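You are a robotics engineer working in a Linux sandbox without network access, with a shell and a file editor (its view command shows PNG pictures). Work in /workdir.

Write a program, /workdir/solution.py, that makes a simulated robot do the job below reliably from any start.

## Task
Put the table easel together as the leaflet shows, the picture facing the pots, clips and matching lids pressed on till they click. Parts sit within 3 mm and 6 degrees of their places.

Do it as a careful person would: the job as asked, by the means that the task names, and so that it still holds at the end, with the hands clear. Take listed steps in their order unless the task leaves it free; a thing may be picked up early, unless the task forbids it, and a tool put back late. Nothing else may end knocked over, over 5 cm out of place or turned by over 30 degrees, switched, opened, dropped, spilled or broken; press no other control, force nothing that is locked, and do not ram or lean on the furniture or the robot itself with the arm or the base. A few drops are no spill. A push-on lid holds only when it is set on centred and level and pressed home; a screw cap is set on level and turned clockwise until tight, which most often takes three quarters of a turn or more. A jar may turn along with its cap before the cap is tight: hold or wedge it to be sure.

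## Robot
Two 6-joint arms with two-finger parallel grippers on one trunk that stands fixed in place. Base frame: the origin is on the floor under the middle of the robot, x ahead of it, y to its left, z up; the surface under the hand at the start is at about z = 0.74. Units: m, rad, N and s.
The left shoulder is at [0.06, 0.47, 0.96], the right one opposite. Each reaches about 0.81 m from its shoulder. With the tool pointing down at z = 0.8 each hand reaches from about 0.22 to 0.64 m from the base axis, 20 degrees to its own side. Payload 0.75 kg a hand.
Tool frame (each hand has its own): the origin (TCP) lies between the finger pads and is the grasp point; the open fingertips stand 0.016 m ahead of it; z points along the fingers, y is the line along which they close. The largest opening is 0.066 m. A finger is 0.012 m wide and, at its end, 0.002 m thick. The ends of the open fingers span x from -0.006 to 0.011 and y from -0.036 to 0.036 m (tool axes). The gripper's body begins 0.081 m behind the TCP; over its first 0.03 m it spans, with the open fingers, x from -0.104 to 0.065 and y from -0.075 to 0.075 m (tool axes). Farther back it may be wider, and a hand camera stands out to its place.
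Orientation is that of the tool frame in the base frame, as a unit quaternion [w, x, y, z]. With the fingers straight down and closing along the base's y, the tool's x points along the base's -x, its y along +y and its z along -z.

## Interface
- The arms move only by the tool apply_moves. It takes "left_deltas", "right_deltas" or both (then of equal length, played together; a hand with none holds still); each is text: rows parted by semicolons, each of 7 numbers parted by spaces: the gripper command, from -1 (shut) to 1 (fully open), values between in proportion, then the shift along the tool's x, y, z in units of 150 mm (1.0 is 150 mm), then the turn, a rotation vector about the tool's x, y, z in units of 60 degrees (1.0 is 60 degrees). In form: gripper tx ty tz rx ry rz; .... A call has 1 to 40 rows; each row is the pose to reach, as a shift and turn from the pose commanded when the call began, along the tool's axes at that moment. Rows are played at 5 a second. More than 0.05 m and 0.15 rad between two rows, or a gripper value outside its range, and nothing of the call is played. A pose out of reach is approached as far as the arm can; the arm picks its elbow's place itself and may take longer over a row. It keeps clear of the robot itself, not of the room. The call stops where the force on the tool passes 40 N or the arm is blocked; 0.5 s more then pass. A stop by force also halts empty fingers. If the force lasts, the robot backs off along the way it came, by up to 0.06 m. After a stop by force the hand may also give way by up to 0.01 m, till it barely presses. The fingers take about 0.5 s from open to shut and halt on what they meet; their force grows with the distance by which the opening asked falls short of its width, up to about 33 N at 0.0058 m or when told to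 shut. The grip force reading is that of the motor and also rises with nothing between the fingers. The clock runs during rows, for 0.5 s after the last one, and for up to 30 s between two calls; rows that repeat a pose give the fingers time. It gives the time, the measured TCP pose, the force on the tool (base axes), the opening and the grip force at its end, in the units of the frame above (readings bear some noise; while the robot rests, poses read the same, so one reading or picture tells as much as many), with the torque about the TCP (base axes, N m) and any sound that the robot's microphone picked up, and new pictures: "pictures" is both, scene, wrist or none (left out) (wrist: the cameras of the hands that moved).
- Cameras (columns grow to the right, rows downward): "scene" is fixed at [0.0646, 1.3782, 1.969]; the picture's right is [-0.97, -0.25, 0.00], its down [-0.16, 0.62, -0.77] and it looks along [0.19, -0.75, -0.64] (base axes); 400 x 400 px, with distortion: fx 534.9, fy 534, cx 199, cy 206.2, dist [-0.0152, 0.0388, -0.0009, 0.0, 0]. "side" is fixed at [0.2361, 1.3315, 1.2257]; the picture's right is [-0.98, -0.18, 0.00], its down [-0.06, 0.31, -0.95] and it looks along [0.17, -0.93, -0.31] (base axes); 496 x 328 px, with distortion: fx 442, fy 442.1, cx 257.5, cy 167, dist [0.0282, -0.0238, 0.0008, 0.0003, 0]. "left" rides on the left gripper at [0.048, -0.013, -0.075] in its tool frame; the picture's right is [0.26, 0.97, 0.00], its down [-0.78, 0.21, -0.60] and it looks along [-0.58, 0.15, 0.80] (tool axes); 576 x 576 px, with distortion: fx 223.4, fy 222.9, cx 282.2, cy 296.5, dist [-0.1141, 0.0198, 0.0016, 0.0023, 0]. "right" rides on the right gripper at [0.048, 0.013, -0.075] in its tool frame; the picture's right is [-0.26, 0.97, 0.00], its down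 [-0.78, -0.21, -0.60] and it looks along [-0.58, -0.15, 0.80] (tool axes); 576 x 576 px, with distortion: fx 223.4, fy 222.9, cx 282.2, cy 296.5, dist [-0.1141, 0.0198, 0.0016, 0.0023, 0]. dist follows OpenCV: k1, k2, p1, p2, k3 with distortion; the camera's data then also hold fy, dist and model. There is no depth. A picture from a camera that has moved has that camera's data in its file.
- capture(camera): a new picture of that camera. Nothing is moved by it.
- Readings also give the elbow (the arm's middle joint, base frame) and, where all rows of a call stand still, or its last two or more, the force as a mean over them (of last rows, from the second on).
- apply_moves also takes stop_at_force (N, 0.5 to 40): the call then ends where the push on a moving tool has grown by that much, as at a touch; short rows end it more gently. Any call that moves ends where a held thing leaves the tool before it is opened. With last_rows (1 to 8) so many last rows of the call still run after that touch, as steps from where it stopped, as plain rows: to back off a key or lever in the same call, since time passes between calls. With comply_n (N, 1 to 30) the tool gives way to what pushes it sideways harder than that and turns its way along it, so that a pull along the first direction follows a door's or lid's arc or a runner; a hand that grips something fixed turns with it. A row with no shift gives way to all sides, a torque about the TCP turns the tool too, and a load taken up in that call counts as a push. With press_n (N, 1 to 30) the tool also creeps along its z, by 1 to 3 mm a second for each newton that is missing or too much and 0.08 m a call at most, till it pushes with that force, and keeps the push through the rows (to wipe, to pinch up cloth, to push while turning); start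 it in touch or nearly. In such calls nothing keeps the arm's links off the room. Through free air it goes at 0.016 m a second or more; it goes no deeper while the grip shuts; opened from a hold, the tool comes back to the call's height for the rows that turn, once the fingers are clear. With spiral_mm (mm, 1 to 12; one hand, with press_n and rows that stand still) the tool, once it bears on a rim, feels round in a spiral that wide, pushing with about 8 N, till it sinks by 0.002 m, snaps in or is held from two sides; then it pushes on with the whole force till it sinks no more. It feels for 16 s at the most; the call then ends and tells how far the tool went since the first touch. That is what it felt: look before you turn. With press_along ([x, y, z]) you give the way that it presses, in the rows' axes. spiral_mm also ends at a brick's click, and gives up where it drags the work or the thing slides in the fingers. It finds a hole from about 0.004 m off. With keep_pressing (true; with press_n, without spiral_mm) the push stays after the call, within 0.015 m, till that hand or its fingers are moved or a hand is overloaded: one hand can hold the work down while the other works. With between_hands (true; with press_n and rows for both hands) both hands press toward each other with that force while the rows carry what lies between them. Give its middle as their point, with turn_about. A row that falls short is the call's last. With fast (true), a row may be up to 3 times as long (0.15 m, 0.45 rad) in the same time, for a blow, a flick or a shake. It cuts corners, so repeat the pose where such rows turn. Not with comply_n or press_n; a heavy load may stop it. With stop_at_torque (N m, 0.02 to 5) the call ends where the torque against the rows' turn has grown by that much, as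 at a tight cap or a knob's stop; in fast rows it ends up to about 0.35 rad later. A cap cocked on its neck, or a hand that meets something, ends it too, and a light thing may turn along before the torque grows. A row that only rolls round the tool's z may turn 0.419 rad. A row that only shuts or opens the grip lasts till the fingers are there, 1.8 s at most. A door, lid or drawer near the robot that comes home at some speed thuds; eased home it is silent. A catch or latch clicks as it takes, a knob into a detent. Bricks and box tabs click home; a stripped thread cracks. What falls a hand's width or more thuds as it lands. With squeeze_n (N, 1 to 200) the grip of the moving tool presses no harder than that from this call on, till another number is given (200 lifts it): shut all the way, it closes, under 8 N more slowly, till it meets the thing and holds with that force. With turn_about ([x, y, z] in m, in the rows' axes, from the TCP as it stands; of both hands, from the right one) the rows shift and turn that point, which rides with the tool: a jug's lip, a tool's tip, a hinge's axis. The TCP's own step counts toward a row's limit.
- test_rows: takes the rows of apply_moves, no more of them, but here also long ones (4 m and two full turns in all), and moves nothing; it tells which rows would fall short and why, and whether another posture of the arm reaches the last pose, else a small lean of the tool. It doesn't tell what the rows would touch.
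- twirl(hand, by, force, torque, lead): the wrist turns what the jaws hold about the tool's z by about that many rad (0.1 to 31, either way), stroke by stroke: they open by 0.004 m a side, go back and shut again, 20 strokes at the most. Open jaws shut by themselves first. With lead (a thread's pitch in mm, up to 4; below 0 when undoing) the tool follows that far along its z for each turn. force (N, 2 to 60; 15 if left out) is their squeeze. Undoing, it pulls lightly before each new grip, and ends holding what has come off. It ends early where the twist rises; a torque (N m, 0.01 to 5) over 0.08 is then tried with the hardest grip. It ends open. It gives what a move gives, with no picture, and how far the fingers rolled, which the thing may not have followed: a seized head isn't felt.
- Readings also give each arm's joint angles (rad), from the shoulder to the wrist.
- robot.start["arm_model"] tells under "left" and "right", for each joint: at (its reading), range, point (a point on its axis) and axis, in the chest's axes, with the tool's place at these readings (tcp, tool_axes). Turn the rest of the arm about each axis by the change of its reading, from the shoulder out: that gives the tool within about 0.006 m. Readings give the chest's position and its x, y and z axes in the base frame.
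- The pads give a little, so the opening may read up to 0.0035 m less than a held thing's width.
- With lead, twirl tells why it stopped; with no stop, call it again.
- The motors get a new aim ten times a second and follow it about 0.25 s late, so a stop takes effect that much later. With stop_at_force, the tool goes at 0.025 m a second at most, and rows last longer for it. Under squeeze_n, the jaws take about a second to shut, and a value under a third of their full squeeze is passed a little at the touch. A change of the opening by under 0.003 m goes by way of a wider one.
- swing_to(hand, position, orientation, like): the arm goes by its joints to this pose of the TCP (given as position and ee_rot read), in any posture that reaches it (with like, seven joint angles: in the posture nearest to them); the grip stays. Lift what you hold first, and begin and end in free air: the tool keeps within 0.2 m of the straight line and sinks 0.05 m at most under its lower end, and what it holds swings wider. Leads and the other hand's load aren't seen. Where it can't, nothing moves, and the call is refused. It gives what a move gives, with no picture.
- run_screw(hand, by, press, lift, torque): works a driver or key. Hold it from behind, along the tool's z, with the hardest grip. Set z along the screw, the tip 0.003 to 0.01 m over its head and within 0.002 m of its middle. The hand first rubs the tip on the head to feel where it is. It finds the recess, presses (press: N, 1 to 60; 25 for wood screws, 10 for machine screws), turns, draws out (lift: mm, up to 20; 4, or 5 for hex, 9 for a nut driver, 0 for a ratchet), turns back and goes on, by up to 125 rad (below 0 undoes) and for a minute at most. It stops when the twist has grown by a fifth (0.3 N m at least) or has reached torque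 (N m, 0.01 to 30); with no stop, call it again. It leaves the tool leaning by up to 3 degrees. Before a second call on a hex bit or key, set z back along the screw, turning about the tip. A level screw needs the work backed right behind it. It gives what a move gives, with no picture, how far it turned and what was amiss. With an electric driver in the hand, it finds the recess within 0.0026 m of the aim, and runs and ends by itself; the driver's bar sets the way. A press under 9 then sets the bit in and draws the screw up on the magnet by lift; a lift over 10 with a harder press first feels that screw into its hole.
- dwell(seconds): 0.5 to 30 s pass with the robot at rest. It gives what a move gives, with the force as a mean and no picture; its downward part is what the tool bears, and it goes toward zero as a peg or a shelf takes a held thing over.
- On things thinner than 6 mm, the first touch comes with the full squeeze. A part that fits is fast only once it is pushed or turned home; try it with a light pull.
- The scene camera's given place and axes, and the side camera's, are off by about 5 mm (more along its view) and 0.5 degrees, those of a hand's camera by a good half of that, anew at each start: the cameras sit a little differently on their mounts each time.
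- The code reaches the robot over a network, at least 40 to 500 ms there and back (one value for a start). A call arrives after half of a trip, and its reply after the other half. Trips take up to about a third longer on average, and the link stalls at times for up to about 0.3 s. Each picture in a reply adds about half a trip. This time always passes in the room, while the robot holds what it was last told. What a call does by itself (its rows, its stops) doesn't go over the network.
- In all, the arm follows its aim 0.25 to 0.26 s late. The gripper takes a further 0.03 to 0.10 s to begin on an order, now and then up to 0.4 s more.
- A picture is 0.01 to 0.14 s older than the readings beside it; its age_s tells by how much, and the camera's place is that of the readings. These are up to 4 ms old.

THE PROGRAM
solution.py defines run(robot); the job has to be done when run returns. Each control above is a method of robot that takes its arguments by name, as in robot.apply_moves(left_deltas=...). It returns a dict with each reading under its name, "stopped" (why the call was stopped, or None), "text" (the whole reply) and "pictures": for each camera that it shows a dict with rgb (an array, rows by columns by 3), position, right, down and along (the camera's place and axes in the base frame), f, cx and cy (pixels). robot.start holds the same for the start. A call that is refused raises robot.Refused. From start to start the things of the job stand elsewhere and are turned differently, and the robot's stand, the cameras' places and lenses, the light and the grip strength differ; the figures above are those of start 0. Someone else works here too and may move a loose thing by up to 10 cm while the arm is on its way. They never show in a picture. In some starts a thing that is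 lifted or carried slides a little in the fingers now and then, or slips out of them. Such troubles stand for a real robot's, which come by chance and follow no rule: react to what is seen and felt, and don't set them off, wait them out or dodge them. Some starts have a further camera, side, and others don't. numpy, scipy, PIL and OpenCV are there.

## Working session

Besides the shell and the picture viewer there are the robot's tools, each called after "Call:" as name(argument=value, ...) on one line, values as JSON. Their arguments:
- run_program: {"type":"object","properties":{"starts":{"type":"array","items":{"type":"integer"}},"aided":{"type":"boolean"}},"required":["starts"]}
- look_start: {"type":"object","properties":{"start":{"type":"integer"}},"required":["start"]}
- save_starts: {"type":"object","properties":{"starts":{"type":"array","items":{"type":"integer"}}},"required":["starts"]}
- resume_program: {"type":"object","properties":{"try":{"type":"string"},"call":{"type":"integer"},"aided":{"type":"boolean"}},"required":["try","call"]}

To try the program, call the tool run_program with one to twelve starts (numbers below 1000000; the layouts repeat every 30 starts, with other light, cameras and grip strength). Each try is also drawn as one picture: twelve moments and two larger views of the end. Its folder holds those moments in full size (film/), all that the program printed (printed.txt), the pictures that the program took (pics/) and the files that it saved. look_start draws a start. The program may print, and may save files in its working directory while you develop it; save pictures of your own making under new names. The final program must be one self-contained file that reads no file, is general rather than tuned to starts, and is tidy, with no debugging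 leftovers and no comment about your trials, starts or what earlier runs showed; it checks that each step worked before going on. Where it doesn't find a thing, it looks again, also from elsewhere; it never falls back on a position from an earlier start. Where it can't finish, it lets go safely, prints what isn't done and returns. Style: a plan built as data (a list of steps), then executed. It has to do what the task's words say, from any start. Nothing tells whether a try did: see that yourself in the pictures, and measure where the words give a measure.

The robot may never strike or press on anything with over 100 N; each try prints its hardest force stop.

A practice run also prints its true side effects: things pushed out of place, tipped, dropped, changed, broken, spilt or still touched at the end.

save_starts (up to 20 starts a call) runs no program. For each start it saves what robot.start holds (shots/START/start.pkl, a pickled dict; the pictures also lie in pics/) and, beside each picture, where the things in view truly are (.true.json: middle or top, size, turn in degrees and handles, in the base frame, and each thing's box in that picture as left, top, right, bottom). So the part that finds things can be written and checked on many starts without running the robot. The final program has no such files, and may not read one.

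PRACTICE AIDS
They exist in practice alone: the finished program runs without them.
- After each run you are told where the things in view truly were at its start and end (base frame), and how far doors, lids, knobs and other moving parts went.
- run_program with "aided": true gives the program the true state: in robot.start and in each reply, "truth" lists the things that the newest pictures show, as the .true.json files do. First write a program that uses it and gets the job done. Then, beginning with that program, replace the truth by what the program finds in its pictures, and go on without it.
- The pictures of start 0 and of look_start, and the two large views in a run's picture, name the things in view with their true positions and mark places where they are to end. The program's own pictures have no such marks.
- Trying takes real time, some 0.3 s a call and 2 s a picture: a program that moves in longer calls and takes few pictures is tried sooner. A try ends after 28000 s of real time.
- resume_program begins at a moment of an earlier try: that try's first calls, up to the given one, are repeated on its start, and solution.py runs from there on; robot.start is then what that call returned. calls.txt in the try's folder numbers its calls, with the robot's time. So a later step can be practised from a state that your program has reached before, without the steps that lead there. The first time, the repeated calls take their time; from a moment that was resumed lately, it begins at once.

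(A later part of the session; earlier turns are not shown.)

```bash
cd /workdir; cat src/f_seek.py; cat dev.py devrun.py chk.py
```

```text
# ---------------------------------------------------------------- finding things anywhere on the table

CELL = 5 * MM
GRID = np.stack(np.meshgrid(np.arange(0.1, 1.1, CELL), np.arange(-0.8, 0.8, CELL), [TABLE], indexing='ij'), -1)[:, :, 0]
LEVELS = np.array([6, 16, 28, 40, 70, 110]) * MM


def cells_under(points):
    return tuple(np.moveaxis(np.clip(np.rint((points - GRID[0, 0])[..., :2] / CELL).astype(int), 0, np.subtract(GRID.shape[:2], 1)), -1, 0))


def blockers_of(things):
    return [(thing.kind.shape, thing.T) for thing in things]


def clearest(views, kind, T, blockers, most=4):
    """Those few views that show most of a thing."""
    counts = np.array([len(view.outline(kind.shape, T, blockers)[0]) for view in views])
    return [views[k] for k in np.argsort(-counts)[:most] if counts[k] >= max(10, counts.max() / 4)]


def collide(one, other):
    """Whether two things would be in each other; parts may sit in slots and wells."""
    slotted = {one.kind, other.kind} & {BASE, BLOCK, REST} or one.carrier or other.carrier
    gaps = np.min([distances(apply(one.T, one.kind.skin), solid) for solid in other.boxes()], 0)
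    same = one.kind.shape is other.kind.shape and np.mean(gaps < 0.002) > 0.55
    return same or gaps.min() < (-0.018 if slotted else -0.004)


def painted(views, colour, T, points, facing):
    """How much these points on a face have this colour, in the views that see that face."""
    views = [view for view in views if (view.T[:3, 3] - apply(T, points)[0]) @ T[:3, :3] @ facing > 0]
    return np.concatenate([[0], *[view.likeness(colour, view.colours(apply(T, points))[0]) for view in views]]).mean()


def print_shown(views, T):
    """From 0.5 if the picture's sunflower is where it belongs to -0.5 if it is not; 0 if that face is not seen."""
    views = [view for view in views if unit(view.T[:3, 3] - apply(T, PICTURE.shape.middle)[0]) @ T[:3, 1] < -0.1]
    return painted(views, 'yellow', T, np.insert(circle(-35, 84, 19), 1, -3, axis=1) * MM, -Y) - 0.5 * bool(views)


def print_turned(views, T, blockers, doubt=0):
    """The picture's outline is much the same whichever way round it is: T, turned to where its notches and its print show."""
    poses = T @ pose(PICTURE.shape.middle) @ pose(0, np.pi * np.eye(4, 3, -1)) @ pose(-PICTURE.shape.middle)
    fits = [locate(views, PICTURE, turned, spread(5, 3), blockers) for turned in poses]
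    scores = [quality + 0.3 * print_shown(views, fitted) for fitted, quality, _ in fits]
    return poses[np.argmax(np.add(scores, [doubt, 0, 0, 0]))]


def slot_shown(view, T, blockers):
    """How much the mouth of a clip's slot stands out from the ribs beside it, less what is expected of a plain face."""
    mouth = np.array([(15 * s, 0, z, s, 0, 0) for s in (-1, 1) for z in range(3, 15, 2)] + [(x, 0, 0, 0, 0, -1) for x in range(-11, 12, 2)])
    points, eye = apply(T, mouth[:, :3] * MM), view.T[:3, 3]
    pixels = view.project(points + np.outer([0, -6.7, 6.7], T[:3, 1])[:, None] * MM)
    facing = dot(unit(eye - points), mouth[:, 3:] @ T[:3, :3].T)
    seen = (facing > 0.2) & view.shows(pixels).all(0)
    for shape, place in blockers:
        seen &= ~shape.hides(apply(inv(place), eye)[0], apply(inv(place), points))
    levels = np.log(cv2.remap(view.rgb, pixels.astype(np.float32), None, cv2.INTER_LINEAR).mean(2) + 10)
    contrast = np.minimum(abs(levels[1:] - levels[0]).min(0) / 0.12, 2)
    return (seen * facing * (contrast - 1)).sum() * 0.17 / norm(eye - T[:3, 3])


def slot_turned(views, T, blockers, doubt=0):
    """A clip's outline is the same whichever narrow face its slot opens to: T, turned to where the pictures show the slot."""
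    poses = T @ pose(CLIP.shape.middle) @ spin(Y, np.arange(4) * np.pi / 2) @ pose(-CLIP.shape.middle)
    scores = [sum(slot_shown(view, turned, blockers) for view in views) + turned[2, 2] for turned in poses]
    return poses[np.argmax(np.add(scores, [doubt, 0, 0, 0]))]


class Evidence:
    """Maps of an area of the table, at several heights, of how well the pictures agree on a colour."""

    def __init__(self, views, known=(), area=np.ones(GRID.shape[:2], bool)):
        self.views, self.known, self.area, self.samples = views, list(known), area, {}

    def masks(self, pale):
        """The things that are left out of the maps: all that are known, but not the rest if the picture may lie on it."""
        return [thing for thing in self.known if not (pale and thing.kind is REST)]

    def sample(self, view, level, pale):
        """Cells that a view shows at a height with the table behind them (for pale things, the bare table), and their colours."""
        if (view, level, pale) not in self.samples:
            cells, eye = np.flatnonzero(self.area), view.T[:3, 3]
            points = GRID.reshape(-1, 3)[cells] + Z * level
            landing = eye + (points - eye) * (eye[2] - TABLE) / max(eye[2] - TABLE - level, 0.01)
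            keep = np.flatnonzero(self.area[cells_under(landing)] & view.shows(view.project(points)))
            for thing in self.masks(pale):
                if pale or thing.kind.shape.high[2] > 0.1:
                    local = apply(inv(thing.T), np.vstack([eye, (landing if pale else points)[keep]]))
                    keep = keep[~thing.kind.shape.hides(local[0], local[1:])]
            self.samples[view, level, pale] = cells[keep].astype(np.int32), view.colours(points[keep])[0]
        return self.samples[view, level, pale]

    def of(self, colour, level):
        total, weight = np.zeros(self.area.size), np.full(self.area.size, 0.2)
        for view in self.views:
            cells, rgb = self.sample(view, level, colour == 'pale')
            rays = view.T[:3, 3] - GRID.reshape(-1, 3)[cells] - Z * level
            worth = abs(rays[:, 2]) / (0.2 + norm(rays, axis=1)) ** 2
            total[cells] += worth * view.likeness(colour, rgb)
            weight[cells] += worth
        agreed = (total / weight).reshape(self.area.shape).astype(np.float32)
        for solid in [solid for thing in self.masks(colour == 'pale') for solid in thing.boxes()]:
            agreed[distances(GRID + Z * level, solid) < 4 * MM] = 0
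        return agreed

    def table(self):
        """The cells that belong to the table."""
        blue = cv2.morphologyEx((self.of('blue', 0) > 0.5).astype(np.uint8), cv2.MORPH_OPEN, np.ones((5, 5)))
        _, labels, sizes, _ = cv2.connectedComponentsWithStats(blue)
        cells = np.argwhere(blue * (sizes[labels, cv2.CC_STAT_AREA] > 1500))
        if not len(cells):
            raise Trouble('the table is not in view')
        corners = cv2.boxPoints(cv2.minAreaRect(cells[:, ::-1].astype(np.int32)))
        return cv2.erode(cv2.fillConvexPoly(np.zeros_like(blue), np.rint(corners).astype(np.int32), 1), np.ones((5, 5))) > 0

    def guesses(self, kind):
        """The poses at which a thing's colour fills its outline and stops there, each after its score, best first."""
        reach = np.arange(-int(kind.shape.radius / CELL) - 5, int(kind.shape.radius / CELL) + 6) * CELL
        patch = np.stack(np.meshgrid(reach, reach, [TABLE], indexing='ij'), -1)[:, :, 0]
        found = []
        for lying, stance in enumerate(kind.stances):
            height = 0.02 if kind is LEAFLET else apply(stance, kind.skin)[:, 2].max() - TABLE
            levels = {LEVELS[abs(LEVELS - share * height).argmin()] for share in (0.35, 0.75)}
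            maps = {level: self.of(kind.colour, level) for level in levels}
            turns = 1 if lying else len(kind.symmetries)
            poses = spin(Z, np.arange(0, 360 / turns, 15 if turns > 2 else 10) * DEG) @ stance
            poses = shifted(poses, -apply(poses, kind.shape.middle)[:, 0] * [1, 1, 0])
            scores = np.zeros((len(poses), *GRID.shape[:2]), np.float32)
            for (score, T), level in itertools.product(zip(scores, poses), levels):
                gap = np.min([distances(patch + Z * min(level, height), solid) for solid in Thing(kind, T).boxes()], 0)
                inside, around = gap < 2.5 * MM, (gap > 10 * MM) & (gap < 24 * MM)
                score += cv2.filter2D(maps[level], -1, inside / inside.sum() - 0.8 * around / around.sum()) / len(levels)
            best = scores.max(0)
            for i, j in np.argwhere((best == cv2.dilate(best, np.ones((7, 7)))) & (best > 0.12)):
                T = shifted(poses[scores[:, i, j].argmax()], GRID[i, j] * [1, 1, 0])
                found.append((best[i, j] - 0.06 * bool(lying), T))
        if kind is PICTURE:
            rests = [thing.T for thing in self.known if thing.kind is REST] or [T for _, T in self.guesses(REST)[:1]]
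            found += [(0.7, T @ spin(Z, turn * np.pi / 2) @ pose((0, 0.052, 0.004))) for T in rests for turn in range(4)]
        return sorted(found, key=lambda guess: -guess[0])

    def tumbles(self, kind, count=1200):
        """Like `guesses`, for a thing that may lean on others in any way: poses drawn by chance are varied, and the best are kept."""
        shape, origin, cell = kind.shape, GRID[0, 0] + Z * 0.004, np.array([CELL, CELL, 2 * CELL])
        volume = np.dstack([self.of(kind.colour, level) for level in np.arange(0.004, 0.04 + 1.3 * shape.radius, cell[2])])
        edges = np.argsort(np.where(shape.convex, shape.ranks / shape.lengths, np.inf))[:90]
        probes = shape.points[edges] - shape.middle + np.multiply.outer([-0.003, 0.008], (shape.normals + shape.others)[edges])

        def score(poses):
            points = apply(poses[:, None], probes)
            filled = map_coordinates(volume, np.moveaxis((points - origin) / cell, -1, 0), order=1, mode='nearest').mean(2)
            return filled @ [1, -0.7] - 20 * (TABLE - points[:, 0, :, 2].min(1)).clip(0)

        odds = volume.ravel().astype(float) ** 6 + 1e-12
        cells = np.transpose(np.unravel_index(RANDOM.choice(len(odds), count, p=odds / odds.sum()), volume.shape))
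        poses, scores = pose(origin + cells * cell, Rotation.random(count, RANDOM).as_rotvec()), np.full(count, -np.inf)
        for size in np.geomspace(1, 0.08, 60):
            varied = nudge(poses, RANDOM.normal(size=(len(poses), 6)) * spread(0.2 * shape.radius / MM, 20) * size)
            both = np.array([scores, score(varied)])
            keep = np.argsort(-both.max(0))[:int(0.95 * len(poses))]
            poses, scores = np.array([poses, varied])[both.argmax(0)[keep], keep], both.max(0)[keep]
        found = []
        for value, T in zip(scores, poses @ pose(-shape.middle)):
            if all(np.dot(apart(T, other), [100, 3]) > 1.5 for _, other in found):
                found.append((value, T))
        return found

    def candidates(self, kind, fallen):
        """Groups of poses that are worth fitting: how likely each group is, and its poses with how unsure they are."""
        for score, T in self.guesses(kind)[:9]:
            yield score, [self.seated(kind, way) for way in ways_round(kind, T)]
        for score, T in self.tumbles(kind)[:9] if fallen else ():
            yield score - 1, [(T, spread(6, min(0.5 / kind.shape.radius, 12)))]

    def find(self, kind, riders=(), fallen=False):
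        """A thing of this kind that is not known yet, or None. Riders are things that stand on it."""
        results = []
        for score, poses in self.candidates(kind, fallen):
            for T, sd in poses:
                blockers = blockers_of(self.known) + [(rider.kind.shape, T @ rider.relative) for rider in riders]
                views = clearest(self.views, kind, T, blockers)
                if views:
                    T, quality, count = locate(views, kind, T, sd, blockers)
                    T = slot_turned(views, T, blockers) if kind is CLIP else T
                    T = print_turned(views, T, blockers) if kind is PICTURE and quality > 0.5 else T
                    T, quality, count = locate(views, kind, T, sd / 2, blockers) if 0.4 < quality < 0.8 else (T, quality, count)
                    if quality > 0.48 and not any(collide(Thing(kind, T), thing) for thing in self.known):
                        likely = 0.3 * score + (0.15 * print_shown(views, T) if kind is PICTURE else 0) - 0.08 * (T[2, 2] < -0.7)
                        results.append((quality - 3 / count + likely, len(results), T))
            if results and max(results)[0] > 0.95:
                break
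        if results and max(results)[0] > 0.68:
            self.known.append(Thing(kind, max(results)[2]))
            self.known[-1].quality = sorted(r[0] for r in results)[::-1]  # DEV
            return self.known[-1]

    def seated(self, kind, T):
        """A guess lifted onto what may bear it, and how unsure it is."""
        if kind in (LEAFLET, BASE):
            return T, spread([15, 15, 2], [0.5, 0.5, 5])
        middle = apply(T, kind.shape.middle)[0]
        floors = [apply(thing.T, thing.kind.skin)[:, 2].max() for thing in self.known if thing.kind in (BASE, BLOCK, REST)
                  and distances(np.r_[middle[:2], TABLE + 0.005], thing.boxes()[0]) < 0]
        if kind in (SIDE, PICTURE, RAIL) and (abs(T[2, 2]) > 0.5 or not floors):
            return shifted(T, Z * 0.01), spread([*(8 + 14 * abs(T[:2, 0]) * (kind is not SIDE)), 8], [4, 4, 6])
        return (shifted(T, Z * (max(floors) - TABLE)), spread(7, [5, 5, 10])) if floors else (T, spread([6, 6, 1.5], [0.7, 0.7, 10]))


def ways_round(kind, T):
    """The poses of a thing that fill the same outline as T."""
    about_middle = lambda turn: T @ pose(kind.shape.middle) @ turn @ pose(-kind.shape.middle)
    if kind is RAIL and abs(T[2, 2]) > 0.7:
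        return [T, about_middle(spin(X, np.pi))]
    if kind.round and abs(T[2, 2]) > 0.7:
        return [T, about_middle(spin(X, np.pi))] if kind in LIDS.values() else [T]
    return [T, about_middle(spin(T[2, :3], np.pi / (2 if kind in (CLIP, BLOCK, REST) else 1)))]


"""development helpers: saving / restoring the program's state"""
import pickle,types,core,numpy as np
from core import *
KINDS={k.name:k for k in [BASE,SIDE,RAIL,PICTURE,CLIP,BLOCK,REST,LEAFLET,*POTS.values(),*LIDS.values()]}
class P(pickle.Pickler):
    def __init__(s,f,robot): super().__init__(f); s.robot=robot
    def persistent_id(s,o):
        if isinstance(o,Kind): return 'k'+o.name
        if o is s.robot: return 'robot'
class U(pickle.Unpickler):
    def __init__(s,f,robot): super().__init__(f); s.robot=robot
    def persistent_load(s,i): return s.robot if i=='robot' else KINDS[i[1:]]
def save(job,name):
    with open(name,'wb') as f: P(f,job.robot).dump(job)
def restore(name,robot=None,cls=None):
    job=U(open(name,'rb'),robot or types.SimpleNamespace()).load()
    if cls: job.__class__=cls
    job.arms[0].partner,job.arms[1].partner=job.arms[::-1]
    return job
def view_of(job,png,width=.0659,other_q=None):
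    import json
    P=json.load(open(png[:-4]+'.json')); P['rgb']=cv2.imread(png)[...,::-1].copy(); arm=job.arms['left' in png.split('/')[-1]]; o=job.arms[arm is job.arms[0]]
    v=View(P); v.arm=arm; v.q=arm.joints(arm.given_camera(P)@inv(arm.given_mount)); v.hands=[(arm,v.q,width),(o,o.q if other_q is None else other_q,o.width)]
    return arm.place(v)
def views_of(job,d):
    import glob
    return [view_of(job,f) for f in sorted(glob.glob(d+'/pics/*.png')) if '/000_' not in f]

class Log:
    """robot proxy: counts calls, keeps replies"""
    def __init__(s,robot,n=0): s.robot,s.n,s.start,s.Refused,s.rows=robot,n,robot.start,robot.Refused,[]
    def __getattr__(s,name):
        f=getattr(s.robot,name)
        def g(**k):
            r=f(**k); s.n+=1; s.last=r
            if name!='capture' and (r.get('stopped') or 'heard' in r['text'] or 'sound' in r['text']): print('   #%d'%s.n,name,'stopped:',r.get('stopped'),[l for l in r['text'].split('\n') if 'sound' in l or 'heard' in l])
            return r
        return g
def fmt(t): return '[%5.1f %5.1f %5.1f |%5.1f %5.1f %5.1f]'%(*(t[:3]/MM),*(t[3:]/DEG))
def overlay(job,views,name,things=None,w=576):
    from off import draw
    ims=[]
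    for v in views:
        im=np.ascontiguousarray(255*(v.rgb[...,::-1]/255.)**.8).astype(np.uint8); k=w/576; im=cv2.resize(im,None,fx=k,fy=k,interpolation=cv2.INTER_CUBIC)
        for t in things or job.things:
            for u in v.outline(t.kind.shape,t.T,job.blockers(t),4)[1]: cv2.circle(im,tuple(np.round(((u+.5)*k-.5)*4).astype(int)),3,(255,0,255),-1,cv2.LINE_AA,2)
        ims.append(im)
    cv2.imwrite(name,np.hstack(ims))
class Dev(Job):
    verbose=True
    def ck(s,label): save(s,'ck_%03d_%s.pkl'%(s.robot.n,label.replace(' ','_')))
    def compare(s,views,bearers=(),*a,**k):
        ts=[s.base,*bearers,*[a.load for a in s.arms if a.load]]; b={t:t.relative.copy() for t in ts}; tr={v.arm:v.arm.T for v in views}
        if s.verbose: save_views(s,views,'cmp_%03d.pkl'%s.robot.n)
        q=super().compare(views,bearers,*a,**k)
        if s.verbose: overlay(s,views,'o_%03d.jpg'%s.robot.n)
        if s.verbose>1:
            print('  #%d compare'%s.robot.n,*['%s%s'%(a.name[0],fmt(twist_to(T,a.T))) for a,T in tr.items()])
            for t in ts: print('      %-10s q %.2f'%(t.kind.name,q[t]),fmt(twist_to(b[t],t.relative)))
        return q
    def confirm(s,thing,views,sd):
        T=thing.T; r=super().confirm(thing,views,sd)
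        if s.verbose and len(views)==1:
            print('  #%d confirm'%s.robot.n,thing.kind.name,r,fmt(twist_to(T,thing.T))); overlay(s,views,'o_%03d.jpg'%s.robot.n)
        return r
def save_views(job,views,name):
    job._views=[(copy.copy(v),cv2.imencode('.png',v.rgb)[1]) for v in views]
    for v,_ in job._views: v.rgb=v.free=None
    save(job,name); del job._views
def load_views(name):
    job=restore(name,cls=Job); V=[]
    for v,png in job._views:
        v.rgb=cv2.imdecode(png,1); v.free=np.ones(v.rgb.shape[:2],np.uint8); V.append(v.arm.place(v))
    return job,V
def resume(path,robot,cls=None):
    import glob,os
    f=glob.glob('/workdir/runs/'+path+'*')[0]; job=restore(f,Log(robot,int(os.path.basename(f).split('_')[1])),cls or Dev)
    for a in job.arms:
        if not hasattr(a,'drift'): a.drift=np.zeros(6)
        a.clicks=0
    return job
def zoom(job,views,things,name='/workdir/v/a.png',w=560,pad=14,show=None):
    ims=[]
    for v in views:
        P=np.vstack([v.outline(t.kind.shape,t.T,job.blockers(t),3)[1] for t in things]+[np.zeros((0,2))])
        if not len(P): continue
        lo=np.maximum(P.min(0)-pad,0).astype(int); s=int((P.max(0)+pad-lo).max()); k=w/s
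        im=cv2.resize(np.ascontiguousarray(255*(v.rgb[lo[1]:lo[1]+s,lo[0]:lo[0]+s,::-1]/255.)**.7).astype(np.uint8),None,fx=k,fy=k,interpolation=cv2.INTER_CUBIC)
        for t in show or job.things:
            for u in v.outline(t.kind.shape,t.T,job.blockers(t),4)[1]: cv2.circle(im,tuple(np.round(((u-lo+.5)*k-.5)*4).astype(int)),4,(255,0,255),-1,cv2.LINE_AA,2)
        ims.append(im)
    from mont import mont
    mont(ims,name,min(len(ims),3))

def fresh_steps(job):
    old=job.steps; job.steps=leaflet_steps(job.wells)
    for a,b in zip(old,job.steps): b.part,b.done=a.part,a.done
    return job.steps

def main(robot,path=None,only=()):
    import traceback,time,contextlib,re
    with open('log.txt','w',buffering=1) as f, contextlib.redirect_stdout(f):
        job=resume(path,robot) if path else Dev(Log(robot))
        try:
            if not path:
                job.survey(); job.steps=leaflet_steps(job.wells); job.ck('survey')
            else: fresh_steps(job)
            if path:
                all(job.attempt(job.do,s,job.steps) for s in job.steps if not s.done and (not only or any(o in s.name for o in only))) and not only and job.attempt(job.look_over,job.steps,job.steps)
            else: job.work(job.steps)
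            job.let_go()
            print('END not done:',[s.name for s in job.steps if not s.done][:2],'cpu %.0f'%time.process_time())
        except Exception:
            print('\n'.join('END '+l for l in traceback.format_exc().split('\n')[-5:])); job.ck('crash')
    last=None
    for l in open('log.txt'):
        if re.match('the |no |not |END|.*Refused|.*stopped: [^N]',l) and l!=last: print(l.rstrip()[:150]); last=l
def pic_of(run,call):
    import glob
    caps=[int(l.split()[0]) for l in open('/workdir/runs/%s/calls.txt'%run) if 'capture' in l]
    return [f for f in sorted(glob.glob('/workdir/runs/%s/pics/*.png'%run)) if '/000_' not in f][caps.index(call)]
def auto(robot,paths,only=()):
    import glob
    def gap(p):
        j=restore(glob.glob('/workdir/runs/'+p+'*')[0],cls=Job)
        return sum(norm(a.tool(a.q)[:3,3]-robot.start[a.name+'_position']) for a in j.arms)
    main(robot,min(paths,key=gap),only)

class Dropper(Dev):
    """lets go of the first thing of some kinds in mid-carry"""
    todo=()
    def travel(s,arm,goal,nodes=None,short=0):
        hit=[w for w in s.todo if arm.load and short and w in arm.load.kind.name]
        if not hit: return super().travel(arm,goal,nodes,short)
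        s.todo=[w for w in s.todo if w not in hit]
        arm.trim,arm.drift=np.eye(4),np.zeros(6); arm.settle()
        nodes=s.route(arm,goal) if nodes is None else nodes
        path=np.vstack([np.vstack([arm.between(a,b),b]) for a,b in zip(nodes,nodes[1:])])[:-1]
        rng=np.random.default_rng(int(abs(arm.q.sum())*1e6))
        arm.follow(path[:1+int(len(path)*rng.uniform(0,.35))])
        print('no DROP',arm.load.kind.name,arm.load.middle.round(2))
        arm.fingers(min(arm.width+.025,OPEN)); arm.fingers(0)
        raise Trouble('the %s arm was held up'%arm.name)
    def work(s,steps):
        n=[x.name for x in steps].index(s.upto)+1
        return all(s.attempt(t,x,steps) for t,x in [(s.place_base,steps),*[(s.do,x) for x in steps[:n]]])
def drops(robot,todo,upto='brown lid'):
    global Dev
    Dropper.todo=todo; Dropper.upto=upto; Dev=Dropper; main(robot)
import sys; sys.path.insert(0,'/workdir')
from dev import *
def run(robot): main(robot)
"""lines: start | base x y yaw | sides, rails(lower, top any order), picture, pots y r b, clips as x y (mm)"""
import sys,numpy as np
for l in sys.stdin:
    v=np.array(l.split(),float)
    if not len(v): continue
    s,b,yaw,P=int(v[0]),v[1:3],np.radians(v[3]),v[4:].reshape(-1,2)
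    W=np.array([(-90,28.9),(90,28.9),(0,59.35),(0,-13.65),(0,18.5),(-75,-67.5),(0,-67.5),(75,-67.5),(-60.15,36.2),(60.15,36.2)])
    best=None
    for a in yaw+np.radians(np.linspace(-.5,.5,11)):
        R=np.array([[np.cos(a),-np.sin(a)],[np.sin(a),np.cos(a)]]); Q=(P-b)@R
        e=np.array([min((Q-w for w in [w]),key=len)[np.linalg.norm(Q-w,axis=1).argmin()] for w in W])
        if best is None or (e**2).sum()<best[0]: best=(e**2).sum(),e
    n=np.linalg.norm(best[1],axis=1)
    print(s,'max %.1f'%n.max(),n.round(1),'picture',best[1][4].round(1))
```

```bash
cd /workdir; grep -v "^ *$" runs/061_start7/printed.txt | tail -50 | cut -c1-220; echo ------; grep -v "^ *$" runs/061_start15/printed.txt | tail -30 | cut -c1-220
```

```text
no DROP picture [0.62 0.22 0.89]
the left arm was held up
the picture has slipped out
the picture is not between the fingers
the picture is not in its place
the picture is not where it was set down
END not done: ['picture', 'left clip'] cpu 239
------
no DROP picture [0.55 0.12 1.  ]
the left arm was held up
the picture has slipped out
the picture is not in its place
END not done: ['picture', 'left clip'] cpu 335
```

```bash
cd /workdir; grep -v "^    \(look\|line\|close\|in\|down\|push\|ease\|left\)" runs/061_start7/log.txt | sed -n '/^picture/,$p' | cut -c1-200; echo ------; grep -v "^    \(look\|line\|close\|in\|down\|push\|ease\|left\)" runs/061_start15/log.txt | sed -n '/^picture/,$p' | cut -c1-200
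```

```text
picture
  leg picture [0.64 0.25 0.75] left [  0.   0. 132.] lean 30 variant 4 [0.5  0.02 0.78] True None
  #175 confirm picture True [  0.0  -1.5   0.3 | -0.0  -0.2   0.2]
  #177 confirm picture True [ -0.1   0.6  -0.0 |  0.0  -0.1   0.1]
  width 0.0073
no DROP picture [0.62 0.22 0.89]
the left arm was held up
the picture has slipped out
  #191 confirm slotted block True [  0.9  -0.2  -2.1 |  0.4  -0.0   0.5]
  #191 confirm red pot True [  0.7   0.1  -1.7 | -0.2   0.4   0.0]
picture
  leg picture [0.6  0.28 0.77] left [  0.   0. 140.] lean 15 variant 5 [ 0.35 -0.15  1.1 ] False (322, np.int64(0))
  #206 confirm picture True [ -1.6   8.3  10.6 |  1.6  -3.6   1.1]
  #208 confirm picture True [ -0.0   0.9   0.3 |  0.0  -0.2   0.2]
  width 0.0065
  #217 confirm picture True [  0.1  -0.9   1.0 |  0.7   0.2  -1.0]
  #219 confirm picture True [  0.7   0.4  -0.1 |  0.1   0.2   0.2]
  width 0.0053
  leg picture [ 0.35 -0.15  1.1 ] right [ 0.  0. 12.] lean 120 variant 0 [0.51 0.04 0.98] False (88, np.int64(0))
  #230 confirm picture True [  8.0  -2.5  -2.4 |  1.0   2.4   0.4]
  #232 confirm picture True [ -2.1   0.0   0.3 | -0.8  -2.1  -0.6]
  width 0.0
the picture is not between the fingers
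picture
  leg picture [0.52 0.04 1.05] right [ 0.  0. 12.] lean 120 variant 0 [ 0.37 -0.11  0.94] False (86, np.int64(0))
  #250 confirm picture False [  0.0   0.0   0.0 |  0.0   0.0   0.0]
the picture is not in its place
   #260 apply_moves stopped: None ['heard: thud, thud']
picture
  leg picture [ 0.35 -0.48  0.87] right [ 0.  0. 12.] lean 120 variant 0 [ 0.34 -0.07  1.12] False (50, np.int64(0))
  #289 confirm picture False [  0.0   0.0   0.0 |  0.0   0.0   0.0]
the picture is not in its place
  #297 confirm brown pot True [ -0.4  -0.2  -1.3 | -0.1   0.2   0.0]
picture
  leg picture [ 0.34 -0.07  1.12] right [ 0.  0. 12.] lean 120 variant 0 [ 0.32 -0.15  1.15] False (85, np.int64(0))
  #303 confirm picture False [  0.0   0.0   0.0 |  0.0   0.0   0.0]
the picture is not in its place
  #311 confirm leaflet True [  6.3  -2.7  -6.2 |  0.3   0.9  -0.3]
  #311 confirm clip True [  1.1  -2.5  -0.7 | -0.3  -0.3  -0.0]
picture
  leg picture [ 0.32 -0.15  1.23] right [ 0.  0. 12.] lean 120 variant 0 [ 0.48 -0.13  1.15] False (50, np.int64(0))
  #317 confirm picture False [  0.0   0.0   0.0 |  0.0   0.0   0.0]
the picture is not in its place
  #325 confirm leaflet True [  0.9   0.4   1.9 |  0.0   0.3   0.0]
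  #325 confirm slotted rest True [  1.1   1.3   2.8 |  0.7  -0.3  -0.1]
picture
  leg picture [ 0.48 -0.13  1.23] right [ 0.  0. 12.] lean 120 variant 0 [ 0.3  -0.1   1.16] False (86, np.int64(0))
  #330 confirm picture False [  0.0   0.0   0.0 |  0.0   0.0   0.0]
the picture is not in its place
  #338 confirm slotted rest True [  1.1   0.1  -0.2 | -0.1  -0.3  -0.1]
picture
  leg picture [ 0.3  -0.11  1.24] right [ 0.  0. 12.] lean 120 variant 0 [ 0.36 -0.02  1.03] False (16, np.int64(0))
  #344 confirm picture False [  0.0   0.0   0.0 |  0.0   0.0   0.0]
the picture is not in its place
  #352 confirm brown pot True [ -0.5  -1.2   1.2 |  0.2   0.5   0.0]
  #352 confirm picture True [ -0.3   4.8   4.0 |  0.4   0.2   1.0]
picture
  leg picture [ 0.37 -0.02  1.1 ] right [ 0.  0. 12.] lean 120 variant 0 [ 0.47 -0.04  1.13] False (88, np.int64(0))
  #357 confirm picture False [  0.0   0.0   0.0 |  0.0   0.0   0.0]
the picture is not in its place
  #365 confirm leaflet True [ -1.1   0.2  -0.7 |  0.1  -0.1   0.3]
  #365 confirm picture False [  0.0   0.0   0.0 |  0.0   0.0   0.0]
  #373 confirm picture False [  0.0   0.0   0.0 |  0.0   0.0   0.0]
the picture is not where it was set down
END not done: ['picture', 'left clip'] cpu 239
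------
picture
  leg picture [0.59 0.24 0.75] left [  0.   0. 132.] lean 50 variant 0 [ 0.45 -0.07  0.78] True None
  #164 confirm picture True [  1.5  -1.3  -0.0 | -0.4  -0.2  -1.0]
  #166 confirm picture True [  0.0  -0.3  -0.2 |  0.2   0.1  -0.0]
  width 0.0053
no DROP picture [0.55 0.12 1.  ]
   #172 apply_moves stopped: None ['heard: thud']
the left arm was held up
the picture has slipped out
picture
  leg picture [0.53 0.3  0.75] left [88.  0. 16.] lean 180 variant 6 [ 0.39 -0.03  0.98] False (104, np.int64(0))
  #182 confirm picture False [  0.0   0.0   0.0 |  0.0   0.0   0.0]
the picture is not in its place
picture
  leg picture [0.53 0.3  0.76] left [88.  0. 16.] lean 180 variant 6 [0.42 0.14 0.94] False (101, np.int64(0))
  #192 confirm picture False [  0.0   0.0   0.0 |  0.0   0.0   0.0]
the picture is not in its place
picture
  leg picture [0.54 0.3  0.75] left [88.  0. 16.] lean 180 variant 6 [0.35 0.04 1.15] False (145, np.int64(0))
  #215 confirm picture False [  0.0   0.0   0.0 |  0.0   0.0   0.0]
the picture is not in its place
picture
  leg picture [0.54 0.3  0.75] left [88.  0. 16.] lean 180 variant 6 [0.41 0.12 0.95] False (103, np.int64(0))
  #249 confirm picture False [  0.0   0.0   0.0 |  0.0   0.0   0.0]
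the picture is not in its place
picture
  leg picture [0.53 0.3  0.76] left [88.  0. 16.] lean 180 variant 6 [0.29 0.14 1.1 ] False (100, np.int64(0))
  #259 confirm picture False [  0.0   0.0   0.0 |  0.0   0.0   0.0]
the picture is not in its place
picture
  leg picture [0.54 0.3  0.77] left [88.  0. 16.] lean 165 variant 4 [0.31 0.11 1.17] False (104, np.int64(0))
  #269 confirm picture False [  0.0   0.0   0.0 |  0.0   0.0   0.0]
the picture is not in its place
picture
  leg picture [0.53 0.3  0.75] left [88.  0. 16.] lean 180 variant 6 [0.33 0.08 1.  ] False (101, np.int64(0))
  #304 confirm picture False [  0.0   0.0   0.0 |  0.0   0.0   0.0]
the picture is not in its place
  #312 confirm leaflet True [ -0.4   0.7  -1.1 | -0.7  -1.0   0.2]
picture
  leg picture [0.53 0.3  0.75] left [88.  0. 16.] lean 165 variant 6 [ 0.4  -0.02  1.11] False (102, np.int64(0))
  #314 confirm picture False [  0.0   0.0   0.0 |  0.0   0.0   0.0]
the picture is not in its place
  #322 confirm brown pot True [  0.1  -0.4  -0.6 |  0.0  -0.1  -0.0]
END not done: ['picture', 'left clip'] cpu 335
```

```bash
cd /workdir; cat src/g_arm.py src/h_room.py
```

```text
# ---------------------------------------------------------------- an arm

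STIFFNESS = np.array([200, 265, 227, 140, 100, 30])  # of the joints (N m per rad)
CALIBRATION_SPREAD = np.r_[np.array([1, 0.7, 0.7, 2.5, 2.5, 2.5]) * DEG, 1e-6, 0.02, 0.02, 0.03, 0.03, 1e-6,
                           spread([6, 6, 3], 0.2), spread(0.5, 0.3)]


class Arm(Chain):
    """An arm with its calibration. Poses are true ones, as far as the calibration knows."""

    def __init__(self, robot, name):
        super().__init__(1 if name == 'left' else -1)
        self.robot, self.name, self.partner = robot, name, None
        self.calibration = np.zeros(len(CALIBRATION_SPREAD))
        self.trim = np.eye(4)  # what the last pictures added to the calibration, good for poses nearby
        self.drift = np.zeros(6)  # by how much the last moves missed their goal
        self.opening, self.load, self.grip, self.blue, self.sure, self.clicks = OPEN, None, None, TABLE_BLUE, False, 0
        self.note(robot.start)
        self.command = self.tool(self.q)
        self.given_mount = self.mount = inv(self.tool(self.q)) @ self.given_camera(robot.start['pictures'][name])

    @staticmethod
    def given_camera(picture):
        return frame(picture['position'], picture['right'], picture['down'], picture['along'])

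    def note(self, reply):
        self.q = self.joints(pose(reply[self.name + '_position'], Rotation.from_quat(np.roll(reply[self.name + '_ee_rot'], -1)).as_rotvec()))
        self.width = reply[self.name + '_width']
        self.force = np.array(reply[self.name + '_ft_force'])  # DEV
        self.clicks += any(sound in line for line in reply['text'].splitlines() if line.startswith('heard') for sound in ('snap', 'click'))
        return reply

    def bent(self, q, calibration):
        return q + calibration[:6] + calibration[6:12] * self.levers(q)

    def stand(self, calibration):
        return self.trim @ pose(self.shoulder) @ pose(calibration[12:15], calibration[15:18]) @ pose(-self.shoulder)

    def true(self, q, calibration=None):
        calibration = self.calibration if calibration is None else calibration
        return self.stand(calibration) @ self.tool(self.bent(q, calibration))

    def camera(self, q, calibration=None):
        calibration = self.calibration if calibration is None else calibration
        return self.true(q, calibration) @ pose(calibration[18:21], calibration[21:]) @ self.mount

    @property
    def T(self):
        return self.true(self.q)

    def solve(self, T):
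        """The readings at which the tool is truly at T."""
        bent = self.joints(inv(self.stand(self.calibration)) @ T)
        q = bent - self.calibration[:6]
        return q + bent - self.bent(q, self.calibration)

    def ease(self, T):
        """How far within reach and the joints' limits poses are (m; negative beyond), and their joint angles."""
        q = self.solve(T)
        limits = np.minimum(q - LOWEST, HIGHEST - q).min(-1)
        stretch = np.maximum(self.stretch(self.tool(q)), self.stretch(inv(self.stand(self.calibration)) @ T))
        return np.minimum(np.maximum(REACH - stretch, (UTMOST_REACH - stretch) / 5), limits * 0.1), q

    def balls(self, q, width=None):
        """Centres and radii of balls that fill the gripper and the forearm."""
        hand = hand_balls(self.width if width is None else width)
        _, forearm, _, tool = self.links(self.bent(q, self.calibration))
        stand = self.stand(self.calibration)
        centres = [apply(stand @ tool, hand[..., :3]), apply(stand @ forearm, np.outer([0, 0.07, 0.13, 0.19, 0.25], Z))]
        return np.concatenate(centres, -2), np.r_[hand.reshape(-1, *hand.shape[-2:])[0, :, 3], np.full(5, 0.042)]

    def swing(self, q):
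        """Goes to joint angles in free air; unlike rows, this does not depend on the pose last commanded."""
        q = q - self.rest_offset(q, 0)
        T = self.tool(q)
        self.note(self.robot.swing_to(hand=self.name, position=T[:3, 3].tolist(), like=np.insert(q, 2, 0).tolist(),
                                      orientation=np.roll(Rotation.from_matrix(T[:3, :3]).as_quat(), 1).tolist()))
        self.command, self.sure = T, True

    def settle(self):
        """In free air, makes sure again of the pose last commanded."""
        if not self.sure:
            self.swing(self.q)

    def play(self, commands, **options):
        """Plays commanded tool poses as rows. Returns why it was stopped, if it was."""
        for first in range(0, len(commands), 40):
            chunk = commands[first:first + 40]
            steps = twist_to(np.eye(4), inv(self.command) @ chunk) / np.repeat([0.15, np.pi / 3], 3)
            rows = ';'.join(' '.join('%.6f' % value for value in [2 * self.opening / OPEN - 1, *step]) for step in steps)
            reply = self.note(self.robot.apply_moves(**{self.name + '_deltas': rows}, **options))
            self.command = chunk[-1]
            if reply['stopped']:
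                self.partner.note(reply)
                for arm in (self, self.partner):
                    arm.command, arm.sure = arm.tool(arm.q), False
                return reply['stopped']

    def follow(self, path, tendency=0, lead=0):
        """Goes through joint angles, commanding ahead of each by what the joints will trail."""
        steps = np.diff(np.vstack([self.q, path]), axis=0) * min(len(path), 4) + tendency
        aims = path + lead - self.rest_offset(path, np.clip(steps / 0.003, -1, 1))
        commands, last = [], self.q + (self.joints(self.command) - self.q + np.pi) % (2 * np.pi) - np.pi
        for aim in aims:
            distance, angle = apart(self.tool(last), self.tool(aim))
            commands.extend(np.linspace(last, aim, int(max(distance / 0.047, angle / 0.145)) + 2)[1:])
            last = aim
        return self.play(self.tool(np.array(commands)))

    def between(self, start, end, step=0.04):
        """Joint angles evenly from start (left out) to end, with the tool moving about a step each time."""
        poses = self.tool(np.linspace(start, end, 9))
        distance, angle = apart(poses[:-1], poses[1:])
        return np.linspace(start, end, int(max(8 * distance.max(), 2.5 * angle.max(), 0.2 * abs(end - start).max()) / step) + 2)[1:]

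    def line(self, T, step=0.02):
        """Moves the tool straight to a pose."""
        twist = twist_to(self.T, T)
        count = int(max(norm(twist[:3]), norm(twist[3:]) * 0.2) / step) + 1
        return self.follow(self.solve(nudge(self.T, np.outer(np.arange(1, count + 1) / count, twist))))

    def close_in(self, T, step=0.008):
        """Like `line`, for moves that go on in one direction: each makes up for what the earlier ones missed by."""
        stopped = self.line(nudge(T, -self.drift), step)
        self.drift = np.clip(self.drift + 0.4 * twist_to(T, self.T), -spread(5, 1), spread(5, 1))
        return stopped

    def press(self, poses, way, forces):
        """Goes through poses at which something may be in the way, pushing along a direction with a force (N) at each.

        The command leads by what that force bends each joint, so that the tool does not push sideways as well."""
        poses = nudge(np.array(poses), -self.drift)
        path = self.solve(poses)
        pinch = lambda q: apply(self.true(q), PINCH[None])[..., 0, :]
        levers = (pinch(path[-1] + 1e-6 * np.eye(6)) - pinch(path[-1])) @ way * 1e6
        return self.follow(path, self.solve(shifted(poses, way * 0.003)) - path, np.outer(forces, levers / STIFFNESS))

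    def fingers(self, opening, **options):
        self.opening = min(opening, OPEN)
        return self.play(self.tool(self.q - self.rest_offset(self.q, 0))[None], **options)

    def look(self, other):
        picture = self.robot.capture(camera=self.name)['pictures'][self.name]
        self.q = self.joints(self.given_camera(picture) @ inv(self.given_mount))
        view = View(picture)
        view.arm, view.q, view.hands = self, self.q, [(arm, arm.q, arm.width) for arm in (self, other)]
        return self.place(view)

    def place(self, view):
        """Gives a picture of this arm's its pose as now calibrated, and masks out this hand, the trunk and the other arm."""
        view.T, view.blue, view.free[:] = self.camera(view.q), self.blue, 1
        view.free[int(0.84 * view.size[1]):] = 0
        for (arm, q, width), sign in itertools.product(view.hands, (-1, 1)):
            for part in finger(sign, width):
                view.hide(apply(arm.true(q), part))
        for x, y in itertools.product((0, 60, 120), range(-600, 600, 60)):
            view.hide(np.insert(rectangle(x, x + 60, y, y + 60), 2, 842, axis=1) * MM)
        other, q, width = view.hands[1]
        centres, radii = other.balls(q, width)
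        view.hide_balls(centres[radii > 0], radii[radii > 0])
        return view

    def find_blue(self, views):
        """Learns how this camera shows the table: as the bluer half of what lies in the middle."""
        rgb = np.vstack([view.colours(GRID[40:120:2, 50:270:2])[0] for view in views]).astype(float)
        blueness = (rgb[:, 2] - rgb[:, 0]) / (rgb.sum(1) + 30)
        self.blue = np.median(rgb[blueness >= np.median(blueness)], 0)

    def find_camera(self, views):
        """Corrects the camera's place on the hand from where its pictures show the open fingertips."""
        shifts = []
        for view in views:
            bare = copy.copy(view)
            bare.T, bare.free = self.mount, np.ones_like(view.free)
            tips = match([bare], [(FINGERTIPS, np.eye(4))], spread(3.5, 0.01))
            shifts.append(Sighting(bare, FINGERTIPS, tips, spread(3.5, 0.01)).T[:3, 3])
        self.mount = shifted(self.mount, -np.median(shifts, 0))


# ---------------------------------------------------------------- moving among the things

MARGIN = 0.022  # kept from all things while travelling
BACK = 0.06  # how far from a thing the hand begins to reach for it


def aimed(place, heading, lean, roll):
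    """A tool pose that leans from straight down toward a heading (degrees)."""
    return pose(place) @ spin(Z, heading * DEG) @ spin(Y, np.pi - lean * DEG) @ spin(Z, roll * DEG)


class Route:
    """The search for a free way of one arm: a tree of joint angles grows from either end until the two meet."""
    WEIGHTS = np.array([0.5, 0.5, 0.4, 0.25, 0.3, 0.25])

    def __init__(self, room, arm, goal):
        self.room, self.arm, self.ends, self.solids = room, arm, np.array([arm.q, goal]), room.solids(arm.load)
        self.tools, self.space, self.caution = arm.true(self.ends), room.space(arm, self.ends, self.solids), 2

    def free(self, q):
        """Whether joint angles leave the margin, which narrows toward ends that lie in tight places, and keep a pot upright.

        As long as the caution is over 1, a load also has to stay low and well over the table."""
        arm, caution = self.arm, min(self.caution, 1)
        away = norm(arm.true(q)[:, None, :3, 3] - self.tools[:, :3, 3], axis=2)
        needed = (self.space - np.maximum(0.15 * self.space, MM) + 0.2 * caution ** 2 * away).min(1)
        free = self.room.space(arm, q, self.solids) >= np.minimum(MARGIN * (1 + caution) / 2, needed)
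        if arm.load and self.caution > 1:
            exposures = self.room.exposure(arm, np.vstack([self.ends, q]))
            free &= exposures[2:] < max(*exposures[:2], -0.03) + 0.03 + 0.25 * (2 - self.caution) ** 2
        if arm.load and arm.load.kind in POTS.values():
            tilts = np.arccos((arm.true(np.vstack([self.ends, q])) @ arm.load.relative)[:, 2, 2].clip(-1, 1))
            free &= tilts[2:] < tilts[:2].max() + 20 * DEG
        return free

    def advance(self, starts, targets):
        """How far the arm gets from each start toward its target."""
        legs = [np.vstack([start, self.arm.between(start, target, 0.012)]) for start, target in zip(starts, targets)]
        free = np.split(self.free(np.vstack(legs)), np.cumsum([len(leg) for leg in legs])[:-1])
        return np.array([leg[np.argmin([*each[1:], False])] for leg, each in zip(legs, free)])

    def grow(self, tree, targets):
        """Adds branches toward some targets to a tree (a list of ways from its root) and returns them."""
        stems = [tree[k] for k in cdist(targets * self.WEIGHTS, [way[-1] * self.WEIGHTS for way in tree]).argmin(1)]
        branches = [[*stem, tip] for stem, tip in zip(stems, self.advance([stem[-1] for stem in stems], targets))]
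        tree += [way for way in branches if (way[-1] != way[-2]).any()]
        return branches

    def targets(self, tree, count=60):
        """Joint angles drawn by chance, above the tree's tips and above the straight way."""
        arm, goal = self.arm, self.ends.sum(0) - tree[0][0]
        tips = np.array([tree[k][-1] for k in RANDOM.integers(len(tree), size=count)])
        share, size = RANDOM.uniform(-1, 1, (count, 1)).clip(0), RANDOM.uniform(0.2, 1, (count, 1))
        tools = arm.true(tips + share * (goal - tips))
        straight = (1 - share) * arm.true(tips)[:, :3, 3] + share * arm.true(goal)[:3, 3]
        tools = shifted(tools, (straight - tools[:, :3, 3]) * (arm.load is not None and self.caution > 1))
        scatter = RANDOM.normal(size=(count, 6)) * spread(35, 12) + np.pad(Z * 0.1 - tools[:, :3, 2] * 0.04, ((0, 0), (0, 3)))
        ease, q = arm.ease(nudge(tools, scatter * size * (1 + share)))
        return np.vstack([goal, q[ease > 0][:12]])

    def shorten(self, way):
        kept = [0]
        while kept[-1] < len(way) - 1:
            later = way[kept[-1] + 1:]
            reached = (self.advance([way[kept[-1]]] * len(later), later) == later).all(1)
            kept.append(kept[-1] + 1 + np.flatnonzero(reached).max(initial=0))
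        return way[kept]

    def find(self):
        """Joint angles to pass through, or None."""
        if (self.advance(self.ends[:1], self.ends[1:]) == self.ends[1]).all():
            return self.ends
        trees, found = [[[end]] for end in self.ends], []
        for turn, self.caution in enumerate(np.r_[np.linspace(2, 1, 20), np.linspace(1, 0, 30)]):
            own, other = trees[turn % 2], trees[1 - turn % 2]
            branches = self.grow(own, self.targets(own))
            for way, back in zip(branches, self.grow(other, np.array([way[-1] for way in branches]))):
                if (way[-1] == back[-1]).all():
                    found.append(np.array(way + back[-2::-1])[::1 - 2 * (turn % 2)])
            if found:
                length = lambda way: norm(np.diff(way, axis=0) * self.WEIGHTS, axis=1).sum()
                return min(map(self.shorten, sorted(found, key=length)[:2]), key=length)


class Room:
    """The two arms and the things on the table, and ways for an arm to get about without touching any."""

    def __init__(self, robot):
        self.robot, self.arms, self.things = robot, [Arm(robot, 'right'), Arm(robot, 'left')], []
        self.unknown = []  # solids that fill places where there may be something
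        self.table = np.ones(GRID.shape[:2], bool)
        self.arms[0].partner, self.arms[1].partner = self.arms[::-1]

    def all(self, *kinds):
        return [thing for thing in self.things if thing.kind in kinds]

    def on_table(self, points):
        return self.table[cells_under(points)]

    def exposure(self, arm, q):
        """For joint angles, by how much the arm's load is higher over the table than it is far from the table's edge."""
        middles = apply(arm.true(q) @ arm.load.relative, arm.load.kind.shape.middle[None])[:, 0]
        inland, outside = (cv2.distanceTransform(area.astype(np.uint8), cv2.DIST_L2, 3) * CELL for area in (self.table, ~self.table))
        return middles[:, 2] - TABLE - np.minimum(inland - outside, 0.25)[cells_under(middles)]

    def solids(self, *without):
        return [TABLE_TOP, *TRUNK, *self.unknown, *[solid for thing in self.things if thing not in without for solid in thing.boxes()]]

    def space(self, arm, q, solids, width=None):
        """For joint angles, how far the arm and its load stay from the solids and from the other arm."""
        centres, radii = arm.balls(q, width)
        others, other_radii = arm.partner.balls(arm.partner.q)
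        if arm.load:
            centres = np.concatenate([centres, apply(arm.true(q) @ arm.load.relative, arm.load.kind.skin)], 1)
            radii = np.r_[radii, np.zeros(len(arm.load.kind.skin))]
        least = clearance(centres, radii, solids)
        near = norm(centres - others.mean(0), axis=2).min(1) < 0.45
        gaps = cdist(centres[near, ::2].reshape(-1, 3), others[::2]) - other_radii[::2]
        least[near] = np.minimum(least[near], (gaps.min(1).reshape(-1, len(radii[::2])) - radii[::2]).min(1, initial=1) - 0.02)
        return least

    def route(self, arm, goal):
        return Route(self, arm, goal).find()

    def travel(self, arm, goal, nodes=None, short=0):
        """Goes to joint angles by a free way, or until the tool is so far short of them."""
        arm.trim, arm.drift = np.eye(4), np.zeros(6)
        arm.settle()
        nodes = self.route(arm, goal) if nodes is None else nodes
        if nodes is None:
            raise Trouble(f'the {arm.name} arm finds no free way')
        path = np.vstack([np.vstack([arm.between(start, end), end]) for start, end in zip(nodes, nodes[1:])])[:-1]
        path = path[:max(1, (apart(arm.tool(path), arm.tool(goal))[0] >= short).sum())]
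        stopped = arm.follow(path)
        if stopped or abs(arm.q - path[-1]).max() > 0.1:
            raise Trouble(f'the {arm.name} arm was held up' + (f': {stopped}' if stopped else ''))
        if apart(arm.T, arm.true(path[-1]))[0] > 0.011:
            print('  resync', arm.q - path[-1])  # DEV
            arm.swing(path[-1])

    def back_off(self, arm):
        """Draws a hand that is among the things straight back and up, as far as that brings it nearer to nothing."""
        ways = np.array([-arm.T[:3, 2] * back * (not arm.load) + Z * up for back in (0.09, 0.06, 0.03, 0) for up in (0.08, 0.04, 0.02, 0)])
        solids = self.solids(arm.load)
        least = min(self.space(arm, arm.q[None], solids)[0], MARGIN) - MM
        if least > 0.02 and arm.T[2, 3] > TABLE + 0.2:
            return
        for way in ways[np.argsort(-norm(ways, axis=1))][:-1]:
            ease, q = arm.ease(shifted(arm.T, np.outer(np.linspace(0.15, 1, 8), way)))
            if ease.min() > -0.005 and self.space(arm, q, solids).min() > least:
                return arm.follow(q)

    def viewpoints(self, arm, points, ranges, without=(), liking=lambda directions: 0):
        """Joint angles from which the arm's camera shows these points well, best first."""
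        middle = points.mean(0)
        azimuth, elevation, distance = [a.ravel() for a in np.meshgrid(np.arange(0, 360, 15) * DEG, np.arange(15, 90, 14) * DEG, ranges)]
        sights = spin(Z, azimuth) @ spin(Y, np.pi / 2 + elevation)
        eyes = middle - sights[:, :3, 2] * distance[:, None]
        cameras = shifted(sights, eyes)[:, None] @ spin(Z, np.arange(0, 360, 20) * DEG) @ spin(X, -28 * DEG)
        ease, q = arm.ease(cameras @ inv(arm.mount))
        usable = np.nonzero(ease > 0.005)
        space = np.full(ease.shape, -1.0)
        space[usable] = self.space(arm, q[usable], self.solids(arm.load), OPEN)
        merits = np.where(space > MARGIN, np.minimum(space, 0.035) * 5 + np.minimum(ease, 0.03) * 3 - 0.06 * abs(q - arm.q).max(-1), -9)
        centres, radii = arm.partner.balls(arm.partner.q)
        found = []
        for k in np.flatnonzero(merits.max(1) > -9):
            rays = points - eyes[k]
            along = np.clip((centres - eyes[k]) @ rays.T / dot(rays, rays), 0, 1)
            hidden = (norm(centres[:, None] - eyes[k] - along[..., None] * rays, axis=2) < radii[:, None] + 3 * MM).any(0)
            hidden |= distances(eyes[k] + np.multiply.outer(np.linspace(0, 1, 20), rays), TRUNK[0]).min(0) < 0.012
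            for shape, T in blockers_of(thing for thing in self.things if thing not in without):
                local = apply(inv(T), np.vstack([eyes[k], points]))
                hidden |= shape.hides(local[0], local[1:])
            merit = merits[k].max() + 1.5 * (1 - hidden.mean()) - 0.5 * np.log(distance[k]) + liking(-sights[k, :3, 2])
            found.append((merit, k, q[k, merits[k].argmax()]))
        return [q for *_, q in sorted(found, reverse=True)]

    def visit(self, arm, choices):
        """Goes to the first of some joint angles that can be got to; False if none can."""
        for q in choices[:4]:
            nodes = self.route(arm, q)
            if nodes is not None:
                self.travel(arm, q, nodes)
                return True
        return False

    def holds(self, arm, kind, T, rise, solids, grips=slice(None), askew=False, sways=()):
        """How much room and reach (m; none if negative) each grip leaves for a thing at T, under each of its variants.

        The hand comes or goes open along its fingers, and shut along `rise`. It also needs room to sway the thing."""
        count = len(kind.variants if askew else kind.symmetries)
        tools, *swayed = [(T @ kind.variants[:count] @ sway)[:, None] @ kind.grips[grips] for sway in (np.eye(4), *sways)]
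        ease, q = arm.ease(np.array([tools, tools @ pose(-Z * BACK / 2), tools @ pose(-Z * BACK), shifted(tools, rise), *swayed]))
        merits = np.minimum(ease[:4].min(0) / 2, 0.012)
        merits[len(kind.symmetries):, kind.widths[grips] > 0.01] = -1
        own = [] if kind is BASE else Thing(kind, T).boxes()
        for k in range(len(q)):
            usable = np.nonzero(merits > 0)
            if len(usable[0]):
                centres, radii = arm.balls(q[k][usable], kind.widths[grips][usable[1]] + kind.gapes[usable[0]])
                space = np.minimum(clearance(centres, radii, solids, 0.015), 3 * clearance(centres, radii, own[:9 * (k < 3)], 0.005))
                merits[usable] = np.minimum(merits[usable], space - MM)
        return merits
```

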